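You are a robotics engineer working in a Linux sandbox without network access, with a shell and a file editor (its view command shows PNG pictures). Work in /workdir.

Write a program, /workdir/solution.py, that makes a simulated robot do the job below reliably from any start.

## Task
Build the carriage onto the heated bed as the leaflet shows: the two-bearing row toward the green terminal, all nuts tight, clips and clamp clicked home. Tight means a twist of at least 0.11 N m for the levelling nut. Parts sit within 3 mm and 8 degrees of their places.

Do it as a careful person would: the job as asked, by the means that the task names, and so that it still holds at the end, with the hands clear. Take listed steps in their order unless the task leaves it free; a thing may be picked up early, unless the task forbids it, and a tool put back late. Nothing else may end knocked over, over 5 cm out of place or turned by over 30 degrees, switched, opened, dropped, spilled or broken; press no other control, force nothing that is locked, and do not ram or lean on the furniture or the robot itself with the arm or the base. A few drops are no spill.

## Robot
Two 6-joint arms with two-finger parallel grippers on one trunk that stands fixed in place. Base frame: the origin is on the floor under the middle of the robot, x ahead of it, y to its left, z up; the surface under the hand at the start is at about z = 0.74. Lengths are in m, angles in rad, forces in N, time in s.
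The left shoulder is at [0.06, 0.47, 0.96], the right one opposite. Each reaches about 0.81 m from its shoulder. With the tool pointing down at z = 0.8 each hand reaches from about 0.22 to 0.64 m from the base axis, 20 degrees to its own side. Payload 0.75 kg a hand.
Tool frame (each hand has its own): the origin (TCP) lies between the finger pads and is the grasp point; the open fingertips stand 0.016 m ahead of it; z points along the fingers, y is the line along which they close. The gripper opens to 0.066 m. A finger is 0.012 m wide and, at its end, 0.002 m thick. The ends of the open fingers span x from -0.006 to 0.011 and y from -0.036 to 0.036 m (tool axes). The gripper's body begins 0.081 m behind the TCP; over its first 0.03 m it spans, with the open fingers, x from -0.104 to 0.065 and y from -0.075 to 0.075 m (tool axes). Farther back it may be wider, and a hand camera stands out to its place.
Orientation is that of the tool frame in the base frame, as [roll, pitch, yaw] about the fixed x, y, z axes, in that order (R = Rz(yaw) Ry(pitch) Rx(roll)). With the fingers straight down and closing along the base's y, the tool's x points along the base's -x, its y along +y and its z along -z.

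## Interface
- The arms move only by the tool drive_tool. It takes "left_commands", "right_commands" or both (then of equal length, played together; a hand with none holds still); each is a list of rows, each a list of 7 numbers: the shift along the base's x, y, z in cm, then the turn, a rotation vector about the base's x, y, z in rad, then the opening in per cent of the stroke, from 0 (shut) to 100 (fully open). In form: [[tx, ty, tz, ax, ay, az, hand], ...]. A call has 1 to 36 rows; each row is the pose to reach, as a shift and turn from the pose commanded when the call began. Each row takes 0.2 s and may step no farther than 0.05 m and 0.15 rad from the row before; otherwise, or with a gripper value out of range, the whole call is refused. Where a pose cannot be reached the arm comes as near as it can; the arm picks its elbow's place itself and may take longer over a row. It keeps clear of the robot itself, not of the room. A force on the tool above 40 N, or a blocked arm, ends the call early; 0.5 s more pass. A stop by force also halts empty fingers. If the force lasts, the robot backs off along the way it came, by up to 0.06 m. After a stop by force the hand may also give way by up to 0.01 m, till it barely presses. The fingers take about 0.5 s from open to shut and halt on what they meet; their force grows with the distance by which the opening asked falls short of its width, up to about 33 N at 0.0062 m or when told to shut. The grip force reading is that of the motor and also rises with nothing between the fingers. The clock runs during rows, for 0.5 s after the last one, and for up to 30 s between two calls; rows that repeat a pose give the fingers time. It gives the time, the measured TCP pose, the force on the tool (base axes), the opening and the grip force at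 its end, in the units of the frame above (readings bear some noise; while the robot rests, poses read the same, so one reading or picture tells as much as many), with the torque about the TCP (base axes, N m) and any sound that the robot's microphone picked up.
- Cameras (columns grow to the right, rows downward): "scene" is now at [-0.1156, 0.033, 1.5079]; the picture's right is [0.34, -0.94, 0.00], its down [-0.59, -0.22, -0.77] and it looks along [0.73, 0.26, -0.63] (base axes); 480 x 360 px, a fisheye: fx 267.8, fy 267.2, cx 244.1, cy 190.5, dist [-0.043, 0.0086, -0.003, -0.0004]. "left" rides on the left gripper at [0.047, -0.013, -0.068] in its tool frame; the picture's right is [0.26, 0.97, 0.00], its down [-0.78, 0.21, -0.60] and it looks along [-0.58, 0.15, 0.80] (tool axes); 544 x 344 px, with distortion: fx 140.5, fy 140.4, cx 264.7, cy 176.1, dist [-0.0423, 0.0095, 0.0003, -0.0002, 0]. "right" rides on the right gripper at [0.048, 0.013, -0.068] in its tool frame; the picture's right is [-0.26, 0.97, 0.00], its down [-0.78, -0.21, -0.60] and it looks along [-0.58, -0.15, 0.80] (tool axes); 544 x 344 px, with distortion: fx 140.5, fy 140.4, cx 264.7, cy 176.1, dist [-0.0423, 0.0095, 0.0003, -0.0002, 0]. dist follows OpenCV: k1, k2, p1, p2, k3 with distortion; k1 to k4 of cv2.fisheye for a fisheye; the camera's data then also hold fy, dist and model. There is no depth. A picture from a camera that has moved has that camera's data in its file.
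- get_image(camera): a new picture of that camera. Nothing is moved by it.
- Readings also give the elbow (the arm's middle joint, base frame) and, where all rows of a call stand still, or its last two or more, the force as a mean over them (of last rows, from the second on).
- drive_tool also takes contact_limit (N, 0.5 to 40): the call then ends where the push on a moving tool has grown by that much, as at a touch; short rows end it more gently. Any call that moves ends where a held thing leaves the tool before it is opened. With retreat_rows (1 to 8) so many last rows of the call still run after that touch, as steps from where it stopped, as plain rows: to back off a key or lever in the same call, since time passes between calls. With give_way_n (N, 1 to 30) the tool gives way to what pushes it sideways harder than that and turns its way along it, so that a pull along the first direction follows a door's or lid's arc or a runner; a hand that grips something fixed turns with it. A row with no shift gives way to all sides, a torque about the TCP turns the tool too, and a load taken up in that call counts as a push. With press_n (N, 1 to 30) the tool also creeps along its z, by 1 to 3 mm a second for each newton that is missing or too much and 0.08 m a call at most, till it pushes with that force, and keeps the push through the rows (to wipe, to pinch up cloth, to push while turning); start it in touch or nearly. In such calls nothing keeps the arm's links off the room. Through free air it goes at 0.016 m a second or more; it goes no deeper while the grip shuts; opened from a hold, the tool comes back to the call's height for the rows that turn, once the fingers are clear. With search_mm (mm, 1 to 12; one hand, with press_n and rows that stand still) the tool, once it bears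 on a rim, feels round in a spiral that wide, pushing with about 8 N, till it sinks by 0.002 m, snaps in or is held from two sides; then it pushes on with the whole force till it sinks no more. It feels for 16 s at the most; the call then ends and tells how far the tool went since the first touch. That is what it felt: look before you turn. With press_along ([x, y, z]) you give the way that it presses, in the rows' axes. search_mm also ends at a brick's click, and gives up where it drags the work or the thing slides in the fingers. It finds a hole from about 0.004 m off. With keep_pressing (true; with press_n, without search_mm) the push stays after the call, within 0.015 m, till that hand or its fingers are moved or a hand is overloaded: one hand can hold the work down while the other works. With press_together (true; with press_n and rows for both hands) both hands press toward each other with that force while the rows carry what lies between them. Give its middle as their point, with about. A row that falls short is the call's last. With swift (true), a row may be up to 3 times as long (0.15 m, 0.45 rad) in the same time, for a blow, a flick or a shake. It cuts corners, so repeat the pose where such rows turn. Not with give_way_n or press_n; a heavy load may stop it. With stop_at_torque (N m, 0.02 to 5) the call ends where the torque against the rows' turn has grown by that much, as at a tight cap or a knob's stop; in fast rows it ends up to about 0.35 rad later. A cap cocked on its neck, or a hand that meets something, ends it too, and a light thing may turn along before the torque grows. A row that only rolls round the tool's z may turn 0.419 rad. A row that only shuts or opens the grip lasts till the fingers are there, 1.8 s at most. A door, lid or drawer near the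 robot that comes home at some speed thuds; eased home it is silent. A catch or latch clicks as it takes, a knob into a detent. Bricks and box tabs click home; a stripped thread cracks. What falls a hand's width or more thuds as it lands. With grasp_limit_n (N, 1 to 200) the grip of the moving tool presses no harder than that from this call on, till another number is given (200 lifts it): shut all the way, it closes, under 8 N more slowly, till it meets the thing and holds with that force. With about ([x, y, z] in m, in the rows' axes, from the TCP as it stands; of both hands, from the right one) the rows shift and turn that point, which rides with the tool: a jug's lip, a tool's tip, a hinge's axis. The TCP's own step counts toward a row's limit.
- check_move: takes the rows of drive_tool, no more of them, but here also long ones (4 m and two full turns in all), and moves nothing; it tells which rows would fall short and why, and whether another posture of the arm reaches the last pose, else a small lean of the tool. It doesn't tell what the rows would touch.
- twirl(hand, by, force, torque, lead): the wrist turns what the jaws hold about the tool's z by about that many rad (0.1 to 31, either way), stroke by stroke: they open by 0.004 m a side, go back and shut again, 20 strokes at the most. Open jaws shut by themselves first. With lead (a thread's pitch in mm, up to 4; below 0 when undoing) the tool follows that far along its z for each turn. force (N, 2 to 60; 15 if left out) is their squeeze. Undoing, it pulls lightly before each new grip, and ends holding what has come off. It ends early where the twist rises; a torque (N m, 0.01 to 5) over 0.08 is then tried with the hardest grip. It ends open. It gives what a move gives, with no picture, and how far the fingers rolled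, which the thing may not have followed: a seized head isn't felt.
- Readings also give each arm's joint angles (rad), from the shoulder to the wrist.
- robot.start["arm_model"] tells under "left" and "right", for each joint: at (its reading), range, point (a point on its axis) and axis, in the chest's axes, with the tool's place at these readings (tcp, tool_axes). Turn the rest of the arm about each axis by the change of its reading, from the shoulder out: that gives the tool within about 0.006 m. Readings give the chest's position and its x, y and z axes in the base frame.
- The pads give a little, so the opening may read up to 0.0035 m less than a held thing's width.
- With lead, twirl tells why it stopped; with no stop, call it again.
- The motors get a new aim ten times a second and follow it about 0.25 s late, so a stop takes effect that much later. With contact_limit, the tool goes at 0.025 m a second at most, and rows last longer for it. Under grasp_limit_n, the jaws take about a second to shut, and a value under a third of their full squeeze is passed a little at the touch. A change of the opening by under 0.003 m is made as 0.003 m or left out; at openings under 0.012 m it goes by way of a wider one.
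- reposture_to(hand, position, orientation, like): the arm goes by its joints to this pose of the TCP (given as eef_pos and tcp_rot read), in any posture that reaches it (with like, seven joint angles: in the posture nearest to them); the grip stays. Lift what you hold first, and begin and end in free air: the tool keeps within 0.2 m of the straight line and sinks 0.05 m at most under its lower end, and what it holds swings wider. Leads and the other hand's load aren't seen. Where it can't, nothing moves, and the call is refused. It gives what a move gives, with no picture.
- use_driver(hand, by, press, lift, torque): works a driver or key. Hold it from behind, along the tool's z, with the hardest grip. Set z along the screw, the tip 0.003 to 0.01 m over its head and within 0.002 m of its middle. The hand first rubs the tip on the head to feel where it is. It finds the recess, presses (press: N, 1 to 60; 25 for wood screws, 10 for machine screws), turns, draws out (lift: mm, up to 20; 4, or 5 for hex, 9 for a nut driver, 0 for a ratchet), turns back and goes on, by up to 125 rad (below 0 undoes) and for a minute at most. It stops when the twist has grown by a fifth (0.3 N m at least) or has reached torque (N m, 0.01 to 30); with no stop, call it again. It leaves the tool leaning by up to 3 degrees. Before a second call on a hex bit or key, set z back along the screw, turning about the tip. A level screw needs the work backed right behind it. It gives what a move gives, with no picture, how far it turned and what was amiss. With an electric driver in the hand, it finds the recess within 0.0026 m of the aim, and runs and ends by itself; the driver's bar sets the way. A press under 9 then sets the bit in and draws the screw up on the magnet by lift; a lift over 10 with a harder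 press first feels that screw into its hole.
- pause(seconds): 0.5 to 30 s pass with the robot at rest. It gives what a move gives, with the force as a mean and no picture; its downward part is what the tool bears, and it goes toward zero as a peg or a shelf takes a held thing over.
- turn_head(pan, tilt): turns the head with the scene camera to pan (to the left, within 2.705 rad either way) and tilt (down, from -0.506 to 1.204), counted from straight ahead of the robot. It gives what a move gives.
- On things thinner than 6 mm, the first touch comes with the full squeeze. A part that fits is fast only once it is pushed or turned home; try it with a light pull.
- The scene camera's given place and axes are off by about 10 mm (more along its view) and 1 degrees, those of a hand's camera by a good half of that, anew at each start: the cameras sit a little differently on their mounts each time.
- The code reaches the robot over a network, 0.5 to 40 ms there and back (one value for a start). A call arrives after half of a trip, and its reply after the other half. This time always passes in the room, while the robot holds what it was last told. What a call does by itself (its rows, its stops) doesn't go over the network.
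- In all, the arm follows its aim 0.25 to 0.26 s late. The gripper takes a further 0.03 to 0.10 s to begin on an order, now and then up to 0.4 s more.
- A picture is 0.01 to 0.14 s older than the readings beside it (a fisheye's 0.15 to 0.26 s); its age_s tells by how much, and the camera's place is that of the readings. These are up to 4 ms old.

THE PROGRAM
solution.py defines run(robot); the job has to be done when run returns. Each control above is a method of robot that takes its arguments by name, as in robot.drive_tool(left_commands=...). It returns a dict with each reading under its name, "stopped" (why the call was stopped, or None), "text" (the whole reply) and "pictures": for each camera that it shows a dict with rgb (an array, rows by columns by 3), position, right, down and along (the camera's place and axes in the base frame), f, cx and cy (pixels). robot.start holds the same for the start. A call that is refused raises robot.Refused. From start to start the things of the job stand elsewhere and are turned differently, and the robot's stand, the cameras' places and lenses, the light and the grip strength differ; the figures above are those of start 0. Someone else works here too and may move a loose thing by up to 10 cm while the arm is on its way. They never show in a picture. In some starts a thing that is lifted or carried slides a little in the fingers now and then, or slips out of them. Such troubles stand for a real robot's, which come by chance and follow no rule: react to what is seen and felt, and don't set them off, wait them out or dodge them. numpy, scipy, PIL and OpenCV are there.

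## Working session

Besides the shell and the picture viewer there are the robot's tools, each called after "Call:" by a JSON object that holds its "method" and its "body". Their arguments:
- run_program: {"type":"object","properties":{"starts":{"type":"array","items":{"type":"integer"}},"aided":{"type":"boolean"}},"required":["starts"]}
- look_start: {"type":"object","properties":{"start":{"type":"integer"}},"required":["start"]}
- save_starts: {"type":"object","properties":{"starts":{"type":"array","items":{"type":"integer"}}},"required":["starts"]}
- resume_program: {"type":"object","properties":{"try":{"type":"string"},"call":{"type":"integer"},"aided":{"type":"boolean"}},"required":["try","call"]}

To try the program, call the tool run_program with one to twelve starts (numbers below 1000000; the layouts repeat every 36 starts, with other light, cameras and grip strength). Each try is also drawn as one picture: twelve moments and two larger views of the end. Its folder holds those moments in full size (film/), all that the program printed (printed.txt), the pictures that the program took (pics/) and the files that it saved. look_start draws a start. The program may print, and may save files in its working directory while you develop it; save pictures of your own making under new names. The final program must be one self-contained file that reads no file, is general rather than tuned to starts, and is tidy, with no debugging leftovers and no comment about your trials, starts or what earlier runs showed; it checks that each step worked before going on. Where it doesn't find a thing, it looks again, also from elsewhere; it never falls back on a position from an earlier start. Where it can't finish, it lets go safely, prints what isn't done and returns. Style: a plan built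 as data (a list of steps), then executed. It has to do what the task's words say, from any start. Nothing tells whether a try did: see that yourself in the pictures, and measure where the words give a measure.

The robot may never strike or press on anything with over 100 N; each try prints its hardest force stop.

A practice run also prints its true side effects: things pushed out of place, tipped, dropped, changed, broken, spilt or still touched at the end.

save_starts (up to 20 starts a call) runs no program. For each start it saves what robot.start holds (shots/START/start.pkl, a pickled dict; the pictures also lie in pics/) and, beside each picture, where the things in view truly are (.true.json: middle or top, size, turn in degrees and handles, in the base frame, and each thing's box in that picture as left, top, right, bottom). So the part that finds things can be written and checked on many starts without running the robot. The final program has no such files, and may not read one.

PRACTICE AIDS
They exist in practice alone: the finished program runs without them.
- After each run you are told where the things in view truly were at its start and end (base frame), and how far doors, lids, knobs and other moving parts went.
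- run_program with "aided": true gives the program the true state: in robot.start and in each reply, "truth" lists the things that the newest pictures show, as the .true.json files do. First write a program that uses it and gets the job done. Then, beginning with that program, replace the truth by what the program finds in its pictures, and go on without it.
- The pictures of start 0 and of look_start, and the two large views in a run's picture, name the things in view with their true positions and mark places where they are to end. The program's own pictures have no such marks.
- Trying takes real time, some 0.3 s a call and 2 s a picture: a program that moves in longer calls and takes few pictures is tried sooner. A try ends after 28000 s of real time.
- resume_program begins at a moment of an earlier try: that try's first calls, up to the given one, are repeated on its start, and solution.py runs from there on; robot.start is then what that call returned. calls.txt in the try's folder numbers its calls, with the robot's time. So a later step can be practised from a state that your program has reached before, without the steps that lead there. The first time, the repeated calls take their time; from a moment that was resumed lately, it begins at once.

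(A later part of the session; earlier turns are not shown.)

Call:
{"method": "run_program", "body": {"starts": [2,30,10,12,14,15,16,17,18,19,21,22], "aided": true}}

```text
start 2: the program ran to its end; ended at 1400 s after 824 calls; force stops 0; side effects: none; picture: runs/045_start2/film.png
truly, at the start (base frame, m): heated bed middle [0.534, 0.03, 0.76], turned -83.0 degrees; carriage plate middle [0.557, 0.255, 0.762], turned -79.0 degrees; silicone spacer middle [0.322, 0.227, 0.749], turned 41.0 degrees; silicone spacer middle [0.386, 0.289, 0.749], turned 116.0 degrees; silicone spacer middle [0.393, 0.18, 0.749], turned 13.0 degrees; silicone spacer middle [0.31, 0.189, 0.749], turned 175.0 degrees; linear bearing middle [0.422, -0.203, 0.752], turned 156.0 degrees; linear bearing middle [0.459, -0.219, 0.752], turned 156.0 degrees; linear bearing middle [0.495, -0.236, 0.752], turned 156.0 degrees; levelling nut middle [0.502, -0.132, 0.748], turned 163.0 degrees; levelling nut middle [0.336, -0.244, 0.748], turned -58.0 degrees; levelling nut middle [0.358, 0.008, 0.748], turned 138.0 degrees; levelling nut middle [0.637, -0.199, 0.748], turned 56.0 degrees; bearing clip middle [0.288, -0.178, 0.747], turned -151.0 degrees; bearing clip middle [0.655, -0.336, 0.747], turned 75.0 degrees; belt clamp middle [0.401, 0.136, 0.746], turned -165.0 degrees
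truly, at the end (base frame, m): heated bed middle [0.375, -0.01, 0.76], turned -86.0 degrees; carriage plate middle [0.376, -0.009, 0.77], turned -86.0 degrees; silicone spacer middle [0.301, 0.056, 0.753], turned -7.0 degrees; silicone spacer middle [0.311, -0.084, 0.753], turned -44.0 degrees; linear bearing middle [0.403, 0.022, 0.777], turned 4.0 degrees; linear bearing middle [0.408, -0.036, 0.777], turned -176.0 degrees; linear bearing middle [0.345, -0.011, 0.777], turned 4.0 degrees; levelling nut middle [0.311, -0.085, 0.774], turned 3.0 degrees; levelling nut middle [0.301, 0.055, 0.774], turned 132.0 degrees; levelling nut middle [0.45, -0.075, 0.774], turned 114.0 degrees; levelling nut middle [0.44, 0.065, 0.774], turned 71.0 degrees; bearing clip middle [0.346, -0.011, 0.778], turned -86.0 degrees; bearing clip middle [0.403, 0.022, 0.778], turned -86.0 degrees; bearing clip middle [0.408, -0.036, 0.778], turned -86.0 degrees; belt clamp middle [0.376, -0.009, 0.775], turned 94.0 degrees; green terminal block middle [0.355, -0.385, 0.75], turned -82.0 degrees
The carriage is built.

start 30: the program ran to its end; ended at 1870 s after 1136 calls; force stops 0; side effects: none; picture: runs/045_start30/film.png
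truly, at the start (base frame, m): heated bed middle [0.521, -0.013, 0.76], turned 88.0 degrees; carriage plate middle [0.511, 0.205, 0.762], turned -80.0 degrees; silicone spacer middle [0.319, 0.098, 0.749], turned 56.0 degrees; silicone spacer middle [0.267, 0.219, 0.749], turned 69.0 degrees; silicone spacer middle [0.268, 0.007, 0.749], turned -85.0 degrees; silicone spacer middle [0.369, 0.066, 0.749], turned 124.0 degrees; linear bearing middle [0.384, -0.166, 0.752], turned 152.0 degrees; linear bearing middle [0.42, -0.184, 0.752], turned 152.0 degrees; linear bearing middle [0.455, -0.203, 0.752], turned 152.0 degrees; levelling nut middle [0.528, -0.324, 0.748], turned 2.0 degrees; levelling nut middle [0.289, -0.259, 0.748], turned 37.0 degrees; levelling nut middle [0.56, -0.173, 0.748], turned -82.0 degrees; levelling nut middle [0.593, -0.312, 0.748], turned 66.0 degrees; bearing clip middle [0.369, 0.213, 0.747], turned -19.0 degrees; bearing clip middle [0.382, 0.014, 0.747], turned -88.0 degrees; belt clamp middle [0.299, -0.059, 0.746], turned 135.0 degrees
truly, at the end (base frame, m): heated bed middle [0.373, -0.015, 0.76], turned 94.0 degrees; carriage plate middle [0.373, -0.014, 0.77], turned 94.0 degrees; silicone spacer middle [0.298, 0.05, 0.753], turned 51.0 degrees; silicone spacer middle [0.437, 0.061, 0.753], turned -125.0 degrees; silicone spacer middle [0.309, -0.09, 0.753], turned 19.0 degrees; linear bearing middle [0.345, -0.046, 0.777], turned 4.0 degrees; linear bearing middle [0.341, 0.013, 0.777], turned 4.0 degrees; linear bearing middle [0.403, -0.012, 0.777], turned 4.0 degrees; levelling nut middle [0.298, 0.049, 0.774], turned 143.0 degrees; levelling nut middle [0.437, 0.06, 0.774], turned 157.0 degrees; levelling nut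 middle [0.448, -0.079, 0.774], turned -119.0 degrees; levelling nut middle [0.309, -0.09, 0.774], turned -104.0 degrees; bearing clip middle [0.403, -0.012, 0.778], turned 95.0 degrees; bearing clip middle [0.346, -0.045, 0.778], turned 95.0 degrees; bearing clip middle [0.341, 0.013, 0.778], turned -86.0 degrees; belt clamp middle [0.373, -0.014, 0.775], turned -86.0 degrees
draw the bed within reach: a spacer is no longer where it was
put on the plate: stopped in row 11 (left hand): the held thing left the tool; the commanded pose is now the measured one
lay in bearing 1: stopped in row 4 (right hand): the held thing left the tool; the commanded pose is now the measured one
The carriage is built.

start 10: the program ran to its end; ended at 1275 s after 787 calls; force stops 0; side effects: none; picture: runs/045_start10/film.png
truly, at the start (base frame, m): heated bed middle [0.556, -0.048, 0.76], turned 172.0 degrees; carriage plate middle [0.578, 0.193, 0.762], turned -83.0 degrees; silicone spacer middle [0.424, 0.024, 0.749], turned -71.0 degrees; silicone spacer middle [0.4, 0.087, 0.749], turned -31.0 degrees; silicone spacer middle [0.447, 0.127, 0.749], turned -107.0 degrees; silicone spacer middle [0.357, -0.094, 0.749], turned 64.0 degrees; linear bearing middle [0.381, -0.23, 0.752], turned -178.0 degrees; linear bearing middle [0.421, -0.228, 0.752], turned -178.0 degrees; linear bearing middle [0.461, -0.227, 0.752], turned -178.0 degrees; levelling nut middle [0.611, -0.232, 0.748], turned 104.0 degrees; levelling nut middle [0.412, -0.306, 0.748], turned 134.0 degrees; levelling nut middle [0.53, -0.193, 0.748], turned 173.0 degrees; levelling nut middle [0.575, -0.302, 0.748], turned -56.0 degrees; bearing clip middle [0.421, -0.072, 0.747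], turned -9.0 degrees; bearing clip middle [0.371, 0.001, 0.747], turned 31.0 degrees; bearing clip middle [0.704, -0.315, 0.747], turned 157.0 degrees
truly, at the end (base frame, m): heated bed middle [0.371, 0.001, 0.76], turned 169.0 degrees; carriage plate middle [0.372, 0.001, 0.77], turned 169.0 degrees; silicone spacer middle [0.29, -0.054, 0.753], turned 52.0 degrees; silicone spacer middle [0.426, -0.081, 0.753], turned -151.0 degrees; linear bearing middle [0.338, -0.022, 0.777], turned -101.0 degrees; linear bearing middle [0.395, -0.034, 0.777], turned 79.0 degrees; linear bearing middle [0.378, 0.031, 0.777], turned 79.0 degrees; levelling nut middle [0.317, 0.084, 0.774], turned 141.0 degrees; levelling nut middle [0.454, 0.056, 0.774], turned -68.0 degrees; levelling nut middle [0.426, -0.081, 0.774], turned 99.0 degrees; levelling nut middle [0.289, -0.054, 0.774], turned -113.0 degrees; bearing clip middle [0.338, -0.022, 0.778], turned -12.0 degrees; bearing clip middle [0.378, 0.031, 0.778], turned 168.0 degrees; bearing clip middle [0.395, -0.034, 0.778], turned 169.0 degrees; belt clamp middle [0.372, 0.001, 0.775], turned -12.0 degrees; orange terminal block middle [0.355, -0.375, 0.75], turned -97.0 degrees
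The carriage is built.

start 12: the program ran to its end; ended at 1531 s after 937 calls; force stops 0; side effects: none; picture: runs/045_start12/film.png
truly, at the start (base frame, m): heated bed middle [0.515, 0.005, 0.76], turned 1.0 degrees; carriage plate middle [0.445, 0.207, 0.762], turned -81.0 degrees; silicone spacer middle [0.303, 0.1, 0.749], turned -139.0 degrees; silicone spacer middle [0.313, 0.316, 0.749], turned -33.0 degrees; silicone spacer middle [0.384, 0.007, 0.749], turned 116.0 degrees; silicone spacer middle [0.373, 0.074, 0.749], turned -71.0 degrees; linear bearing middle [0.294, -0.176, 0.752], turned 179.0 degrees; linear bearing middle [0.334, -0.177, 0.752], turned 179.0 degrees; linear bearing middle [0.374, -0.178, 0.752], turned 179.0 degrees; levelling nut middle [0.614, -0.259, 0.748], turned -66.0 degrees; levelling nut middle [0.626, -0.151, 0.748], turned 111.0 degrees; levelling nut middle [0.554, -0.189, 0.748], turned 30.0 degrees; levelling nut middle [0.465, -0.137, 0.748], turned -111.0 degrees; bearing clip middle [0.343, 0.023, 0.747], turned -18.0 degrees; bearing clip middle [0.291, 0.158, 0.747], turned -78.0 degrees; bearing clip middle [0.269, -0.018, 0.747], turned 159.0 degrees
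truly, at the end (base frame, m): heated bed middle [0.393, 0.005, 0.76], turned -4.0 degrees; carriage plate middle [0.393, 0.006, 0.77], turned -4.0 degrees; silicone spacer middle [0.318, -0.059, 0.753], turned -6.0 degrees; linear bearing middle [0.424, 0.034, 0.777], turned 86.0 degrees; linear bearing middle [0.39, -0.024, 0.777], turned 86.0 degrees; linear bearing middle [0.366, 0.038, 0.777], turned 86.0 degrees; levelling nut middle [0.468, 0.07, 0.774], turned 6.0 degrees; levelling nut middle [0.318, -0.059, 0.774], turned -73.0 degrees; levelling nut middle [0.458, -0.07, 0.774], turned -29.0 degrees; levelling nut middle [0.329, 0.08, 0.774], turned 26.0 degrees; bearing clip middle [0.424, 0.034, 0.778], turned 175.0 degrees; bearing clip middle [0.366, 0.038, 0.778], turned -4.0 degrees; bearing clip middle [0.391, -0.024, 0.778], turned 175.0 degrees; belt clamp middle [0.393, 0.006, 0.775], turned 175.0 degrees; green terminal block middle [0.305, -0.335, 0.75], turned -82.0 degrees; orange terminal block middle [0.305, -0.275, 0.75], turned -97.0 degrees
draw the bed within reach: a spacer is no longer where it was
The carriage is built.

start 14: the program ran to its end; ended at 1262 s after 776 calls; force stops 0; side effects: none; picture: runs/045_start14/film.png
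truly, at the start (base frame, m): heated bed middle [0.559, -0.021, 0.76], turned -82.0 degrees; carriage plate middle [0.553, 0.191, 0.762], turned -94.0 degrees; silicone spacer middle [0.416, 0.092, 0.749], turned 112.0 degrees; silicone spacer middle [0.306, 0.181, 0.749], turned 58.0 degrees; silicone spacer middle [0.369, 0.005, 0.749], turned -61.0 degrees; silicone spacer middle [0.33, 0.051, 0.749], turned -29.0 degrees; linear bearing middle [0.326, -0.22, 0.752], turned -174.0 degrees; linear bearing middle [0.366, -0.217, 0.752], turned -174.0 degrees; linear bearing middle [0.406, -0.213, 0.752], turned -174.0 degrees; levelling nut middle [0.589, -0.276, 0.748], turned -30.0 degrees; levelling nut middle [0.632, -0.357, 0.748], turned 98.0 degrees; levelling nut middle [0.342, -0.081, 0.748], turned 171.0 degrees; levelling nut middle [0.579, -0.178, 0.748], turned -161.0 degrees; bearing clip middle [0.463, -0.282, 0.747], turned -64.0 degrees; bearing clip middle [0.443, -0.156, 0.747], turned 108.0 degrees; bearing clip middle [0.354, -0.312, 0.747], turned 10.0 degrees
truly, at the end (base frame, m): heated bed middle [0.387, -0.025, 0.76], turned -82.0 degrees; carriage plate middle [0.388, -0.025, 0.77], turned -81.0 degrees; silicone spacer middle [0.329, -0.104, 0.753], turned -89.0 degrees; silicone spacer middle [0.467, -0.083, 0.753], turned -60.0 degrees; silicone spacer middle [0.308, 0.035, 0.753], turned -17.0 degrees; linear bearing middle [0.414, 0.008, 0.777], turned 8.0 degrees; linear bearing middle [0.423, -0.049, 0.777], turned 8.0 degrees; linear bearing middle [0.359, -0.03, 0.777], turned -171.0 degrees; levelling nut middle [0.467, -0.084, 0.774], turned 29.0 degrees; levelling nut middle [0.446, 0.055, 0.774], turned -167.0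 degrees; levelling nut middle [0.328, -0.104, 0.774], turned 72.0 degrees; levelling nut middle [0.308, 0.034, 0.774], turned -115.0 degrees; bearing clip middle [0.414, 0.008, 0.778], turned -82.0 degrees; bearing clip middle [0.359, -0.03, 0.778], turned -82.0 degrees; bearing clip middle [0.422, -0.05, 0.778], turned -82.0 degrees; belt clamp middle [0.388, -0.025, 0.775], turned -83.0 degrees
The carriage is built.

start 15: the program ran to its end; ended at 778 s after 501 calls; force stops 0; side effects: none; picture: runs/045_start15/film.png
truly, at the start (base frame, m): heated bed middle [0.513, -0.015, 0.76], turned -89.0 degrees; carriage plate middle [0.52, 0.227, 0.762], turned -87.0 degrees; silicone spacer middle [0.32, 0.013, 0.749], turned 60.0 degrees; silicone spacer middle [0.391, 0.261, 0.749], turned -89.0 degrees; silicone spacer middle [0.282, 0.205, 0.749], turned 33.0 degrees; silicone spacer middle [0.378, 0.185, 0.749], turned 61.0 degrees; linear bearing middle [0.352, -0.213, 0.752], turned -179.0 degrees; linear bearing middle [0.392, -0.212, 0.752], turned -179.0 degrees; linear bearing middle [0.432, -0.212, 0.752], turned -179.0 degrees; levelling nut middle [0.505, -0.236, 0.748], turned -112.0 degrees; levelling nut middle [0.52, -0.328, 0.748], turned -2.0 degrees; levelling nut middle [0.386, -0.321, 0.748], turned 73.0 degrees; levelling nut middle [0.613, -0.321, 0.748], turned 94.0 degrees; bearing clip middle [0.573, -0.229, 0.747], turned 60.0 degrees; bearing clip middle [0.54, -0.182, 0.747], turned 96.0 degrees; bearing clip middle [0.331, -0.149, 0.747], turned 63.0 degrees
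truly, at the end (base frame, m): heated bed middle [0.385, -0.005, 0.76], turned -92.0 degrees; carriage plate middle [0.52, 0.227, 0.762], turned -87.0 degrees; silicone spacer middle [0.316, 0.067, 0.753], turned 86.0 degrees; silicone spacer middle [0.456, 0.063, 0.753], turned 45.0 degrees; silicone spacer middle [0.282, 0.205, 0.749], turned 33.0 degrees; silicone spacer middle [0.313, -0.073, 0.753], turned 167.0 degrees; linear bearing middle [0.352, -0.213, 0.752], turned -179.0 degrees; linear bearing middle [0.392, -0.212, 0.752], turned -179.0 degrees; linear bearing middle [0.432, -0.212, 0.752], turned -179.0 degrees; levelling nut middle [0.505, -0.236, 0.748], turned -112.0 degrees; levelling nut middle [0.52, -0.328, 0.748], turned -2.0 degrees; levelling nut middle [0.386, -0.321, 0.748], turned 73.0 degrees; levelling nut middle [0.613, -0.321, 0.748], turned 94.0 degrees; bearing clip middle [0.331, -0.149, 0.747], turned 63.0 degrees; belt clamp middle [0.478, -0.154, 0.746], turned -57.0 degrees; orange terminal block middle [0.355, -0.375, 0.75], turned -97.0 degrees
put on spacer 4: a spacer is no longer where it was
put on spacer 4: a spacer is no longer where it was
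put on spacer 4: a spacer is no longer where it was
put on spacer 4: a spacer is no longer where it was
put on spacer 4: a spacer is no longer where it was
Not done: put on spacer 4; put on the plate; put on nut 1; put on nut 2; put on nut 3; put on nut 4; tighten nut 1; tighten nut 3; tighten nut 2; tighten nut 4; lay in bearing 1; lay in bearing 2; lay in bearing 3; click home clip 1; click home clip 2; click home clip 3; click home the belt clamp; check the carriage

start 16: the program ran to its end; ended at 1452 s after 894 calls; force stops 0; side effects: none; picture: runs/045_start16/film.png
truly, at the start (base frame, m): heated bed middle [0.54, 0.015, 0.76], turned -90.0 degrees; carriage plate middle [0.498, 0.254, 0.762], turned -84.0 degrees; silicone spacer middle [0.418, 0.135, 0.749], turned 42.0 degrees; silicone spacer middle [0.377, 0.098, 0.749], turned 80.0 degrees; silicone spacer middle [0.326, -0.023, 0.749], turned 153.0 degrees; silicone spacer middle [0.37, 0.274, 0.749], turned -8.0 degrees; linear bearing middle [0.37, -0.222, 0.752], turned 150.0 degrees; linear bearing middle [0.404, -0.242, 0.752], turned 150.0 degrees; linear bearing middle [0.439, -0.262, 0.752], turned 150.0 degrees; levelling nut middle [0.342, 0.166, 0.748], turned 155.0 degrees; levelling nut middle [0.575, -0.217, 0.748], turned -83.0 degrees; levelling nut middle [0.344, -0.103, 0.748], turned 111.0 degrees; levelling nut middle [0.697, -0.214, 0.748], turned -78.0 degrees; bearing clip middle [0.317, 0.252, 0.747], turned -121.0 degrees; bearing clip middle [0.602, -0.134, 0.747], turned -129.0 degrees; bearing clip middle [0.554, -0.152, 0.747], turned -2.0 degrees
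truly, at the end (base frame, m): heated bed middle [0.381, 0.012, 0.76], turned -99.0 degrees; carriage plate middle [0.38, 0.012, 0.77], turned -100.0 degrees; silicone spacer middle [0.324, 0.092, 0.753], turned 55.0 degrees; silicone spacer middle [0.3, -0.046, 0.753], turned -154.0 degrees; silicone spacer middle [0.462, 0.069, 0.753], turned 116.0 degrees; linear bearing middle [0.405, -0.022, 0.777], turned -10.0 degrees; linear bearing middle [0.415, 0.035, 0.777], turned -9.0 degrees; linear bearing middle [0.351, 0.018, 0.777], turned 170.0 degrees; levelling nut middle [0.461, 0.069, 0.774], turned -102.0 degrees; levelling nut middle [0.323, 0.092, 0.774], turned -97.0 degrees; levelling nut middle [0.438, -0.069, 0.774], turned -162.0 degrees; levelling nut middle [0.3, -0.046, 0.774], turned 154.0 degrees; bearing clip middle [0.405, -0.021, 0.778], turned 80.0 degrees; bearing clip middle [0.415, 0.036, 0.778], turned -100.0 degrees; bearing clip middle [0.351, 0.017, 0.778], turned 81.0 degrees; belt clamp middle [0.38, 0.012, 0.775], turned 81.0 degrees
lay in bearing 1: a bearing did not go onto its seat
The carriage is built.

start 17: the program ran to its end; ended at 1281 s after 789 calls; force stops 0; side effects: none; picture: runs/045_start17/film.png
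truly, at the start (base frame, m): heated bed middle [0.573, -0.059, 0.76], turned -92.0 degrees; carriage plate middle [0.569, 0.135, 0.762], turned -92.0 degrees; silicone spacer middle [0.356, 0.008, 0.749], turned 39.0 degrees; silicone spacer middle [0.307, 0.198, 0.749], turned -149.0 degrees; silicone spacer middle [0.339, 0.063, 0.749], turned -1.0 degrees; silicone spacer middle [0.41, 0.162, 0.749], turned -77.0 degrees; linear bearing middle [0.341, -0.178, 0.752], turned -175.0 degrees; linear bearing middle [0.381, -0.175, 0.752], turned -175.0 degrees; linear bearing middle [0.421, -0.171, 0.752], turned -175.0 degrees; levelling nut middle [0.413, -0.244, 0.748], turned -120.0 degrees; levelling nut middle [0.516, -0.256, 0.748], turned 124.0 degrees; levelling nut middle [0.413, 0.043, 0.748], turned -98.0 degrees; levelling nut middle [0.687, -0.219, 0.748], turned 141.0 degrees; bearing clip middle [0.397, 0.275, 0.747], turned 176.0 degrees; bearing clip middle [0.318, -0.052, 0.747], turned 79.0 degrees; bearing clip middle [0.4, -0.078, 0.747], turned -70.0 degrees
truly, at the end (base frame, m): heated bed middle [0.364, -0.006, 0.76], turned -89.0 degrees; carriage plate middle [0.364, -0.006, 0.77], turned -89.0 degrees; silicone spacer middle [0.294, -0.077, 0.753], turned -154.0 degrees; silicone spacer middle [0.435, -0.074, 0.753], turned 59.0 degrees; silicone spacer middle [0.293, 0.063, 0.753], turned 23.0 degrees; silicone spacer middle [0.432, 0.065, 0.753], turned 125.0 degrees; linear bearing middle [0.393, 0.024, 0.777], turned 1.0 degrees; linear bearing middle [0.395, -0.035, 0.777], turned -179.0 degrees; linear bearing middle [0.335, -0.007, 0.777], turned -179.0 degrees; levelling nut middle [0.293, 0.063, 0.774], turned 113.0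 degrees; levelling nut middle [0.435, -0.075, 0.774], turned 60.0 degrees; levelling nut middle [0.433, 0.065, 0.774], turned 31.0 degrees; levelling nut middle [0.295, -0.077, 0.774], turned -66.0 degrees; bearing clip middle [0.334, -0.006, 0.778], turned 91.0 degrees; bearing clip middle [0.395, -0.034, 0.778], turned 91.0 degrees; bearing clip middle [0.394, 0.024, 0.778], turned -89.0 degrees
The carriage is built.

start 18: the program ran to its end; ended at 832 s after 500 calls; force stops 0; side effects: none; picture: runs/045_start18/film.png
truly, at the start (base frame, m): heated bed middle [0.521, 0.037, 0.76], turned -91.0 degrees; carriage plate middle [0.498, 0.251, 0.762], turned -93.0 degrees; silicone spacer middle [0.296, 0.037, 0.749], turned 31.0 degrees; silicone spacer middle [0.303, 0.224, 0.749], turned 171.0 degrees; silicone spacer middle [0.386, 0.241, 0.749], turned 97.0 degrees; silicone spacer middle [0.299, -0.069, 0.749], turned 47.0 degrees; linear bearing middle [0.347, -0.187, 0.752], turned -179.0 degrees; linear bearing middle [0.387, -0.186, 0.752], turned -179.0 degrees; linear bearing middle [0.427, -0.185, 0.752], turned -179.0 degrees; levelling nut middle [0.286, -0.233, 0.748], turned -71.0 degrees; levelling nut middle [0.486, -0.219, 0.748], turned 135.0 degrees; levelling nut middle [0.479, -0.119, 0.748], turned 156.0 degrees; levelling nut middle [0.645, -0.261, 0.748], turned -130.0 degrees; bearing clip middle [0.377, 0.131, 0.747], turned 158.0 degrees; bearing clip middle [0.616, -0.184, 0.747], turned -22.0 degrees; belt clamp middle [0.286, 0.269, 0.746], turned -8.0 degrees
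truly, at the end (base frame, m): heated bed middle [0.514, 0.038, 0.76], turned -89.0 degrees; carriage plate middle [0.498, 0.251, 0.762], turned -93.0 degrees; silicone spacer middle [0.303, 0.224, 0.749], turned 171.0 degrees; silicone spacer middle [0.386, 0.241, 0.749], turned 97.0 degrees; silicone spacer middle [0.28, -0.149, 0.749], turned -20.0 degrees; linear bearing middle [0.347, -0.187, 0.752], turned -179.0 degrees; linear bearing middle [0.387, -0.186, 0.752], turned -179.0 degrees; linear bearing middle [0.427, -0.185, 0.752], turned -179.0 degrees; levelling nut middle [0.286, -0.233, 0.748], turned -71.0 degrees; levelling nut middle [0.486, -0.219, 0.748], turned 135.0 degrees; levelling nut middle [0.49, -0.148, 0.748], turned 156.0 degrees; levelling nut middle [0.645, -0.261, 0.748], turned -130.0 degrees; bearing clip middle [0.359, 0.16, 0.747], turned 90.0 degrees; bearing clip middle [0.543, -0.1, 0.747], turned 165.0 degrees; belt clamp middle [0.286, 0.269, 0.746], turned -8.0 degrees; green terminal block middle [0.305, -0.385, 0.75], turned -82.0 degrees
draw the bed within reach: the fingers did not get down beside a screw of the bed
draw the bed within reach: the grip on a screw of the bed failed
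draw the bed within reach: the grip on a screw of the bed failed
draw the bed within reach: the grip on a screw of the bed failed
draw the bed within reach: the grip on a screw of the bed failed
Not done: draw the bed within reach; put on spacer 1; put on spacer 2; put on spacer 3; put on spacer 4; put on the plate; put on nut 1; put on nut 2; put on nut 3; put on nut 4; tighten nut 1; tighten nut 3; tighten nut 2; tighten nut 4; lay in bearing 1; lay in bearing 2; lay in bearing 3; click home clip 1; click home clip 2; click home clip 3; click home the belt clamp; check the carriage

start 19: the program ran to its end; ended at 2406 s after 1555 calls; force stops 0; side effects: none; picture: runs/045_start19/film.png
truly, at the start (base frame, m): heated bed middle [0.49, 0.065, 0.76], turned -90.0 degrees; carriage plate middle [0.517, 0.279, 0.762], turned -95.0 degrees; silicone spacer middle [0.321, 0.304, 0.749], turned -83.0 degrees; silicone spacer middle [0.309, 0.237, 0.749], turned -133.0 degrees; silicone spacer middle [0.426, -0.075, 0.749], turned 67.0 degrees; silicone spacer middle [0.356, 0.039, 0.749], turned 146.0 degrees; linear bearing middle [0.322, -0.128, 0.752], turned 166.0 degrees; linear bearing middle [0.36, -0.137, 0.752], turned 166.0 degrees; linear bearing middle [0.399, -0.147, 0.752], turned 166.0 degrees; levelling nut middle [0.301, 0.107, 0.748], turned -144.0 degrees; levelling nut middle [0.528, -0.207, 0.748], turned 9.0 degrees; levelling nut middle [0.318, -0.22, 0.748], turned 94.0 degrees; levelling nut middle [0.309, -0.029, 0.748], turned 166.0 degrees; bearing clip middle [0.274, 0.292, 0.747], turned 115.0 degrees; bearing clip middle [0.311, 0.031, 0.747], turned -76.0 degrees; bearing clip middle [0.614, 0.096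, 0.747], turned -157.0 degrees
truly, at the end (base frame, m): heated bed middle [0.374, 0.021, 0.76], turned -91.0 degrees; carriage plate middle [0.374, 0.02, 0.77], turned -91.0 degrees; silicone spacer middle [0.303, -0.048, 0.753], turned 8.0 degrees; silicone spacer middle [0.304, 0.092, 0.753], turned -134.0 degrees; silicone spacer middle [0.443, -0.05, 0.753], turned 66.0 degrees; silicone spacer middle [0.444, 0.09, 0.753], turned 60.0 degrees; linear bearing middle [0.404, 0.048, 0.777], turned 0.0 degrees; linear bearing middle [0.344, 0.021, 0.777], turned -1.0 degrees; linear bearing middle [0.403, -0.01, 0.777], turned 179.0 degrees; levelling nut middle [0.444, 0.09, 0.774], turned 36.0 degrees; levelling nut middle [0.443, -0.05, 0.774], turned 74.0 degrees; levelling nut middle [0.304, 0.091, 0.774], turned -137.0 degrees; levelling nut middle [0.303, -0.049, 0.774], turned 58.0 degrees; bearing clip middle [0.404, -0.009, 0.778], turned 90.0 degrees; bearing clip middle [0.344, 0.02, 0.778], turned -90.0 degrees; bearing clip middle [0.404, 0.049, 0.778], turned 89.0 degrees
lay in bearing 1: a bearing did not go onto its seat
lay in bearing 2: a bearing did not go onto its seat
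lay in bearing 2: a bearing did not go onto its seat
lay in bearing 2: the hand is held off the seat of a bearing
click home clip 2: a clip did not go onto its seat
The carriage is built.

start 21: the program ran to its end; ended at 1652 s after 965 calls; force stops 0; side effects: none; picture: runs/045_start21/film.png
truly, at the start (base frame, m): heated bed middle [0.501, -0.091, 0.76], turned -89.0 degrees; carriage plate middle [0.551, 0.119, 0.762], turned -76.0 degrees; silicone spacer middle [0.335, -0.117, 0.749], turned 100.0 degrees; silicone spacer middle [0.382, -0.004, 0.749], turned 87.0 degrees; silicone spacer middle [0.307, 0.061, 0.749], turned -102.0 degrees; linear bearing middle [0.435, -0.302, 0.752], turned -176.0 degrees; linear bearing middle [0.475, -0.299, 0.752], turned -176.0 degrees; linear bearing middle [0.515, -0.296, 0.752], turned -176.0 degrees; levelling nut middle [0.412, 0.071, 0.748], turned 103.0 degrees; levelling nut middle [0.365, -0.263, 0.748], turned -126.0 degrees; levelling nut middle [0.635, -0.205, 0.748], turned 156.0 degrees; levelling nut middle [0.744, -0.292, 0.748], turned 82.0 degrees; bearing clip middle [0.397, 0.151, 0.747], turned 125.0 degrees; bearing clip middle [0.69, -0.24, 0.747], turned -1.0 degrees; bearing clip middle [0.304, -0.071, 0.747], turned 5.0 degrees; belt clamp middle [0.324, 0.17, 0.746], turned -4.0 degrees
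truly, at the end (base frame, m): heated bed middle [0.356, -0.125, 0.76], turned -95.0 degrees; carriage plate middle [0.357, -0.125, 0.77], turned -95.0 degrees; silicone spacer middle [0.293, -0.049, 0.753], turned 39.0 degrees; linear bearing middle [0.327, -0.122, 0.777], turned -5.0 degrees; linear bearing middle [0.389, -0.098, 0.777], turned -5.0 degrees; levelling nut middle [0.292, -0.049, 0.774], turned -149.0 degrees; levelling nut middle [0.432, -0.061, 0.774], turned -22.0 degrees; levelling nut middle [0.42, -0.2, 0.774], turned -33.0 degrees; levelling nut middle [0.28, -0.188, 0.774], turned -108.0 degrees; bearing clip middle [0.327, -0.123, 0.778], turned 85.0 degrees; bearing clip middle [0.384, -0.157, 0.778], turned 85.0 degrees; bearing clip middle [0.389, -0.099, 0.778], turned 85.0 degrees; belt clamp middle [0.357, -0.125, 0.775], turned -94.0 degrees; orange terminal block middle [0.355, -0.425, 0.75], turned -97.0 degrees; green terminal block middle [0.355, -0.485, 0.75], turned -82.0 degrees; green stepper driver middle [0.42, -0.425, 0.746], turned -99.0 degrees
put on spacer 1: a spacer did not go onto its seat
The carriage is built.

start 22: the program ran to its end; ended at 1789 s after 1131 calls; force stops 0; side effects: none; picture: runs/045_start22/film.png
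truly, at the start (base frame, m): heated bed middle [0.528, -0.031, 0.76], turned -91.0 degrees; carriage plate middle [0.509, 0.201, 0.762], turned -106.0 degrees; silicone spacer middle [0.398, -0.136, 0.749], turned 143.0 degrees; silicone spacer middle [0.373, 0.245, 0.749], turned 49.0 degrees; silicone spacer middle [0.432, -0.152, 0.749], turned -175.0 degrees; silicone spacer middle [0.653, -0.088, 0.749], turned -14.0 degrees; linear bearing middle [0.34, -0.234, 0.752], turned 179.0 degrees; linear bearing middle [0.38, -0.235, 0.752], turned 179.0 degrees; linear bearing middle [0.42, -0.236, 0.752], turned 179.0 degrees; levelling nut middle [0.366, -0.074, 0.748], turned -116.0 degrees; levelling nut middle [0.566, -0.232, 0.748], turned -85.0 degrees; levelling nut middle [0.517, -0.32, 0.748], turned -95.0 degrees; levelling nut middle [0.659, -0.336, 0.748], turned -77.0 degrees; bearing clip middle [0.315, 0.007, 0.747], turned 9.0 degrees; bearing clip middle [0.4, -0.333, 0.747], turned -93.0 degrees; belt clamp middle [0.36, 0.137, 0.746], turned 169.0 degrees
truly, at the end (base frame, m): heated bed middle [0.376, 0.02, 0.76], turned -97.0 degrees; carriage plate middle [0.375, 0.021, 0.77], turned -97.0 degrees; silicone spacer middle [0.314, 0.098, 0.753], turned -65.0 degrees; silicone spacer middle [0.453, 0.082, 0.753], turned -161.0 degrees; silicone spacer middle [0.298, -0.041, 0.753], turned -114.0 degrees; linear bearing middle [0.161, 0.049, 0.053], turned 56.0 degrees; linear bearing middle [0.345, 0.024, 0.777], turned -7.0 degrees; linear bearing middle [0.401, -0.012, 0.777], turned -7.0 degrees; levelling nut middle [0.299, -0.041, 0.774], turned -150.0 degrees; levelling nut middle [0.315, 0.098, 0.774], turned -101.0 degrees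; levelling nut middle [0.438, -0.057, 0.774], turned -27.0 degrees; levelling nut middle [0.454, 0.082, 0.774], turned -32.0 degrees; bearing clip middle [0.328, 0.202, 0.747], turned 92.0 degrees; bearing clip middle [0.4, -0.333, 0.747], turned -93.0 degrees; belt clamp middle [0.36, 0.137, 0.746], turned 169.0 degrees; orange terminal block middle [0.355, -0.375, 0.75], turned -97.0 degrees
put on nut 3: a nut did not go onto its seat
lay in bearing 3: a bearing did not go onto its seat
lay in bearing 3: the grip on a bearing failed
lay in bearing 3: the grip on a bearing failed
lay in bearing 3: the grip on a bearing failed
lay in bearing 3: the grip on a bearing failed
Not done: lay in bearing 3; click home clip 1; click home clip 2; click home clip 3; click home the belt clamp; check the carriage
```

```bash
cd /workdir; cat dev/lg; cat dev/st.py; grep -n -B4 "TROUBLE" runs/045_start15/say.txt | cut -c1-200 | head -40; grep "^stock sp" runs/045_start15/say.txt | cut -c1-250
```

```text
#!/bin/bash
# lg run lo hi : log lines with call numbers in range
awk -v lo=$2 -v hi=$3 '{ if (match($0,/\[[0-9]+\]/)) n=substr($0,RSTART+1,RLENGTH-2)+0; if (n>=lo && n<=hi) print }' /workdir/runs/$1/say.txt | grep -v "^stock\|^board" | sed 's/  */ /g; s/\[ /[/g; s/ \]/]/g; s/; the commanded pose.*//' | cut -c1-${4:-150}
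import re,glob,sys,collections,numpy as np
R=sys.argv[1];c=collections.defaultdict(list);big=[];seat=collections.defaultdict(list);base=[];hov=collections.defaultdict(list)
for f in sorted(glob.glob(f'/workdir/runs/{R}_*/say.txt')):
    k=None;n=0;st=f.split('start')[1].split('/')[0]
    for l in open(f):
        m=re.search(r'\[(\d+)\] hold (\w+) (\S+) \[(.*?)\]',l)
        if m:
            if k!=m[2]: n=0
            k=m[2];v=np.array(m[4].split(),float)
            if np.linalg.norm(v)>2.2 or float(m[3])<0.75: big.append(f'{st}:{m[1]}{k}{m[3]}{v.round().astype(int)}'.replace('  ',' '))
        if ' take ' in l: n=0;tk=l.split()[2]
        if ' tap ' in l: n+=1
        m=re.search(r'seated (\w+) (\S+)',l)
        if m:
            seat[m[1]].append(float(m[2]))
            if k: c[k].append(n);k=None
        m=re.search(r'hover (\S+)',l)
        if m: hov[tk].append(float(m[1]))
for k in c: print(k,'taps',dict(sorted(collections.Counter(c[k]).items())),'seated',sorted(seat[k])[:4],'hover',sorted(hov[k])[:4])
print(*big)
67-  [187] seated spacer 0.87 [-0.2  0.2  0. ] G[0 0 1] t0 y167
68-== 5 put on spacer 4 call 187 t 301 real 504
69-[189] take spacer right [ 685.3 -158.4  749. ] 0.64 leans -0.6 -0.6
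70-  [192] hover 0.31 [-9.2  3.2  0. ] T[-220  218    4]
71:TROUBLE [192] put on spacer 4: a spacer is no longer where it was
--
81-stock clip 3 [(0.98, 333.8, -147.2, 'T[-3 -2  0]t90'), (0.98, 542.9, -179.7, 'T[-3 -2  0]t90'), (0.97, 576.6, -226.6, 'T[-4 -2  0]t90'), (0.69, 566.8, -174.2, 'T[-27  -8   0]t90'), (0.69, 599.4, -2
82-stock clamp 1 [(0.99, 481.2, -151.2, '')]
83-[265] take spacer right [ 687.6 -158.7  749. ] 0.76 leans -0.6 -0.6
84-  [268] hover 0.07 [-1.6  1.5  0. ] T[-230  220    4]
85:TROUBLE [268] put on spacer 4: a spacer is no longer where it was
--
95-stock clip 3 [(0.98, 576.2, -226.8, 'T[-3 -2  0]t90'), (0.98, 333.7, -147.1, 'T[-3 -2  0]t90'), (0.97, 543.4, -179.7, 'T[-3 -2  0]t90'), (0.71, 566.7, -175.0, 'T[-27  -7   0]t90')]
96-stock clamp 1 [(0.99, 481.4, -151.3, ''), (0.99, 481.4, -151.4, '')]
97-[341] take spacer right [ 686.1 -158.4  749. ] 0.69 leans -0.6 -0.6
98-  [344] hover 0.3 [-9.2  3.   0. ] T[-221  218    4]
99:TROUBLE [344] put on spacer 4: a spacer is no longer where it was
--
109-stock clip 3 [(0.98, 333.7, -146.9, 'T[-3 -2  0]t90'), (0.98, 576.3, -226.5, 'T[-3 -2  0]t90'), (0.97, 543.1, -179.8, 'T[-3 -2  0]t90'), (0.71, 599.2, -235.5, 'T[-26   7   0]t90'), (0.7, 566.7, -1
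110-stock clamp 1 [(0.99, 481.3, -151.3, '')]
111-[417] take spacer right [ 686.8 -158.   749. ] 0.73 leans -0.6 -0.6
112-  [420] hover -0.0 [-4.2  0.   0. ] T[-227  221    4]
113:TROUBLE [420] put on spacer 4: a spacer is no longer where it was
--
123-stock clip 3 [(0.98, 576.5, -226.5, 'T[-4 -2  0]t90'), (0.98, 333.5, -147.1, 'T[-3 -2  0]t90'), (0.97, 576.0, -226.1, 'T[-3 -3  0]t90'), (0.97, 542.9, -179.6, 'T[-3 -2  0]t90'), (0.73, 599.5, -235
124-stock clamp 1 [(0.99, 481.0, -151.0, ''), (0.99, 481.0, -151.0, '')]
125-[493] take spacer right [ 687.3 -158.1  749. ] 0.75 leans -0.6 -0.6
126-  [496] hover 0.11 [-1.6  0.7  0. ] T[-230  220    4]
127:TROUBLE [496] put on spacer 4: a spacer is no longer where it was
stock spacer 4 [(0.96, 685.3, -158.4, 'T[-365  171    0]'), (0.96, 392.9, 262.5, 'T[-2 -1  0]'), (0.96, 380.4, 186.6, 'T[-2 -2  0]'), (0.95, 323.0, 15.3, 'T[-3 -2  0]'), (0.94, 284.0, 207.1, 'T[-2 -2  0]'), (0.62, 534.2, -322.7, 'T[-214  336    0]')]
stock spacer 1 [(0.95, 687.6, -158.7, 'T[-232  222    4]'), (0.94, 284.0, 207.1, 'T[-2 -2  0]'), (0.85, 685.0, -211.5, 'T[-229  274    4]'), (0.62, 532.9, -321.4, 'T[-220  248    4]')]
stock spacer 1 [(0.95, 686.1, -158.4, 'T[-230  221    4]'), (0.94, 283.9, 207.2, 'T[-2 -2  0]'), (0.88, 684.8, -211.4, 'T[-229  274    4]'), (0.63, 532.7, -320.4, 'T[-220  247    4]')]
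stock spacer 1 [(0.95, 686.8, -158.0, 'T[-231  221    4]'), (0.94, 283.9, 207.2, 'T[-2 -2  0]'), (0.92, 686.0, -212.5, 'T[-230  275    4]'), (0.62, 532.6, -320.4, 'T[-220  247    4]')]
stock spacer 1 [(0.95, 687.3, -158.1, 'T[-231  221    4]'), (0.94, 283.9, 207.0, 'T[-2 -2  0]'), (0.93, 686.6, -212.6, 'T[-231  276    4]'), (0.64, 532.4, -320.1, 'T[-219  247    4]')]
```

```bash
cd /workdir; grep -v "^stock\|^board" runs/045_start18/say.txt | cut -c1-180 | tail -62
```

```text
== 0 look over the table call 0 t 0 real 0
mat [ 0.2446 -0.2495  0.74  ] -0.003996591094750957 0.9747652582159625
== 1 draw the bed within reach call 74 t 99 real 224
haul [370.   0. 743.] -90.0 [-0.25, -0.25]
[74] take nut right [ 479.  -119.5  748.5] 0.9 leans 0.0 0.0
  [77] hover 0.99 [ 0.6 -0.1  0. ] T[-1  1 -1]
  [78] down r miss [-0.1 -0.3 -0.6] 0.4 F [3.1 1.  2.3] w 0.0541
  [83] set down r miss [-0.2 -0.7 -0.2] 0.3 F [1.3 0.  2.4] w 0.0377
[85] take spacer right [299.  -68.7 749. ] 0.9 leans 0.0 0.0
  [88] hover 0.96 [-0.   0.2  0. ] T[ 0 -1  0]
  [89] down r miss [1.2 1.3 1.2] 0.4 F [ 0.4 -0.8  1.5] w 0.0299
  [90] down r miss [-1.3 -0.7 -0.8] 0.3 F [1.2 1.  2.9] w 0.0299
  [95] set down r miss [-0.5 -0.4 -1.5] 0.2 F [1.6 1.5 2.2] w 0.0143
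[99] take spacer left [297.3  36.7 749. ] 0.9 leans 0.0 0.0
  [102] hover 0.97 [-0.   0.2  0. ] T[-1  0  0]
  [103] down l miss [ 0.3  0.5 -1.7] 0.5 F [-0.9 -0.2  3.4] w 0.0299
  [108] set down l miss [ 0.3  0.2 -0.1] 0.3 F [-0.4 -0.4  4.5] w 0.0135
[110] take clip left [378.  130.9 747. ] 0.9 leans -0.0 -0.0
  [113] hover 0.98 [0.2 0.3 0. ] T[-1  0  0]t90
  [114] down l miss [ 0.6 -0.7  0.1] 0.2 F [0.1 0.6 2.6] w 0.0385
  [119] set down l miss [-0.5 -0.1 -0.2] 0.2 F [ 0. -1.  3.] w 0.0224
  [126] base bed 0 [22.  9.] 0.48 [ 2.2 -0.4  0. ] 0.38 T[-13   1  17]
  [128] down r miss [-2.8 -1.2 -3.7] 1.1 F [2.4 1.1 4.8] w 0.0187
  [129] down r miss [-2.5  1.7 -2.2] 0.3 F [ 0.9 -1.2  5.1] w 0.0187
  [130] down r miss [-2.3  1.2 -1.3] 0.3 F [ 0.7 -1.9  7.1] w 0.0187
  [132] base bed 0 [18. 11.] 0.53 [-2.   0.1  0. ] -0.75 T[-11   1  17]
  [134] down l miss [ -1.3  -0.  -10.5] 0.4 F [-3.8  3.9 15.2] w 0.0213
TROUBLE [134] draw the bed within reach: the fingers did not get down beside a screw of the bed
haul [370.   0. 743.] -90.0 [0.8, 0.6]
  [215] base bed 1.2 [22. 15.] 0.81 [-2.8 -1.4  0. ] 1.28 T[-11   3  17]
  [217] down r miss [-0.8 -1.9 -2.7] 0.6 F [-4.8 -5.4  3. ] w 0.02
  [218] down r miss [0.1 0.7 0.1] 0.2 F [-7.2 -8.3  4.4] w 0.02
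  [220] base bed 0 [17.  9.] 0.89 [1.4 0.1 0. ] -0.11 T[-13   3  17]
  [222] down l miss [-4.  -1.5 -4.1] 0.6 F [-8.1  3.6  2.1] w 0.02
  [223] down l miss [-0.3 -1.7  0.2] 0.1 F [-10.4   5.7   4.1] w 0.02
TROUBLE [224] draw the bed within reach: the grip on a screw of the bed failed
haul [370.   0. 743.] -90.0 [0.8, 0.4]
  [304] base bed 0 [19. 15.] 0.83 [-0.3 -2.8  0. ] -0.48 T[-15   4  17]
  [306] down r miss [-0.6  0.4 -0.5] 0.2 F [-7.7 -6.9  6.3] w 0.02
  [308] base bed 0 [16. 15.] 0.87 [0.4 3.4 0. ] 1.05 T[-16   0  17]
  [310] down l miss [-2.2 -2.2 -0.3] 0.5 F [-2.7  1.3  5. ] w 0.0195
  [311] down l miss [-1.5  0.7 -2.2] 0.3 F [-0.6  0.3  4.6] w 0.0195
TROUBLE [312] draw the bed within reach: the grip on a screw of the bed failed
haul [370.   0. 743.] -90.0 [0.4, 0.8]
  [392] base bed 0 [12. 15.] 0.81 [ 0.7 -1.5  0. ] 0.12 T[-16   3  17]
  [394] down r miss [-0.4  0.2 -1.7] 0.5 F [0.7 0.5 4.4] w 0.0203
  [396] base bed 0 [22. 17.] 0.77 [-0.6  1.7  0. ] -0.15 T[-16   1  17]
  [398] down l miss [-1.   0.  -1.4] 0.2 F [-5.5  3.1  3.7] w 0.02
TROUBLE [399] draw the bed within reach: the grip on a screw of the bed failed
haul [370.   0. 743.] -90.0 [-0.25, -0.25]
  [479] base bed 0 [12. 18.] 0.83 [-0.2 -0.1  0. ] -0.19 T[-15   1  17]
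  [481] down r miss [ 0.8  0.6 -0.2] 0.4 F [2.3 1.  2.3] w 0.02
  [483] base bed 0 [17. 11.] 0.62 [-0.2 -0.2  0. ] 0.39 T[-15   1  17]
  [485] down l miss [-0.7  2.6 -5.2] 0.8 F [ 0.8 -0.7  6.1] w 0.0203
  [486] down l miss [-0.9  2.8 -3.3] 0.5 F [ 1.3 -2.2  7. ] w 0.0203
  [487] down l miss [ 0.2  2.9 -3. ] 0.4 F [ 0.4 -1.4  8. ] w 0.0203
TROUBLE [489] draw the bed within reach: the grip on a screw of the bed failed
END call 500 t 832 real 1107
```

```bash
cd /workdir; python3 dev/st.py 045; grep -n "TROUBLE" runs/045_start{16,19,21,22,30,12}/say.txt | cut -c1-150
```

```text
spacer taps {1: 19, 2: 17, 3: 2, 4: 2, 5: 1, 7: 1, 8: 1} seated [0.78, 0.81, 0.82, 0.83] hover [0.0, -0.0, 0.0, 0.07]
plate taps {1: 9, 2: 1} seated [0.82, 0.83, 0.84, 0.84] hover [0.82, 0.83, 0.83, 0.88]
nut taps {1: 18, 2: 6, 3: 6, 4: 2, 5: 1, 6: 2, 7: 1, 8: 1, 9: 2, 12: 1} seated [0.96, 0.97, 0.97, 0.97] hover [0.97, 0.97, 0.97, 0.98]
bearing taps {1: 20, 2: 6, 8: 2, 13: 1} seated [0.66, 0.75, 0.77, 0.79] hover [0.76, 0.76, 0.8, 0.86]
clip taps {1: 9, 2: 10, 3: 2, 4: 3, 8: 1, 12: 1, 17: 1} seated [0.97, 0.98, 0.98, 0.98] hover [0.91, 0.93, 0.95, 0.96]
clamp taps {1: 5, 2: 2, 3: 2} seated [0.91, 0.95, 0.96, 0.96] hover [0.94, 0.95, 0.96, 0.96]
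10:274plate0.83[-2 1 0] 10:615bearing0.81[ 2 -1 -1] 12:331plate0.95[ 4 0 -1] 12:721bearing0.74[2 1 0] 16:249nut0.99[ 1 -2 0] 16:550bearing0.62[-1 4 1] 16:566bearing0.65[0 2 0] 16:582bearing0.66[0 2 0] 17:352nut0.97[-2 -1 2] 19:352nut0.97[ 0 1 -2] 19:596bearing0.38[-2 2 0] 19:612bearing0.71[-4 -1 -3] 19:628bearing0.66[-1 1 0] 19:746bearing0.79[-2 0 1] 19:762bearing0.81[-3 0 2] 19:780bearing0.69[-3 3 3] 19:909bearing0.61[ 4 0 -2] 19:1012bearing0.8[-2 0 2] 19:1028bearing0.85[-3 0 1] 19:1143bearing0.95[ 3 0 -1] 21:424plate0.82[-1 -2 0] 21:493nut0.98[-2 -1 2] 21:758bearing0.92[-1 -2 -2] 22:691bearing0.44[ 0 2 -2] 22:704bearing0.54[-1 0 -1] 22:728bearing0.92[ 0 1 -3] 30:1057clip0.98[ 0 4 -1]
runs/045_start16/say.txt:288:TROUBLE [592] lay in bearing 1: a bearing did not go onto its seat
runs/045_start19/say.txt:303:TROUBLE [638] lay in bearing 1: a bearing did not go onto its seat
runs/045_start19/say.txt:357:TROUBLE [790] lay in bearing 2: a bearing did not go onto its seat
runs/045_start19/say.txt:403:TROUBLE [919] lay in bearing 2: a bearing did not go onto its seat
runs/045_start19/say.txt:433:TROUBLE [1032] lay in bearing 2: the hand is held off the seat of a bearing
runs/045_start19/say.txt:582:TROUBLE [1332] click home clip 2: a clip did not go onto its seat
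runs/045_start21/say.txt:72:TROUBLE [222] put on spacer 1: a spacer did not go onto its seat
runs/045_start22/say.txt:150:TROUBLE [319] put on nut 3: a nut did not go onto its seat
runs/045_start22/say.txt:361:TROUBLE [774] lay in bearing 3: a bearing did not go onto its seat
runs/045_start22/say.txt:389:TROUBLE [879] lay in bearing 3: the grip on a bearing failed
runs/045_start22/say.txt:406:TROUBLE [960] lay in bearing 3: the grip on a bearing failed
runs/045_start22/say.txt:424:TROUBLE [1042] lay in bearing 3: the grip on a bearing failed
runs/045_start22/say.txt:441:TROUBLE [1123] lay in bearing 3: the grip on a bearing failed
runs/045_start30/say.txt:19:TROUBLE [107] draw the bed within reach: a spacer is no longer where it was
runs/045_start30/say.txt:111:TROUBLE [371] put on the plate: stopped in row 11 (left hand): the held thing left the tool; the commanded pose is now th
runs/045_start30/say.txt:316:TROUBLE [828] lay in bearing 1: stopped in row 4 (right hand): the held thing left the tool; the commanded pose is now th
runs/045_start12/say.txt:15:TROUBLE [77] draw the bed within reach: a spacer is no longer where it was
```

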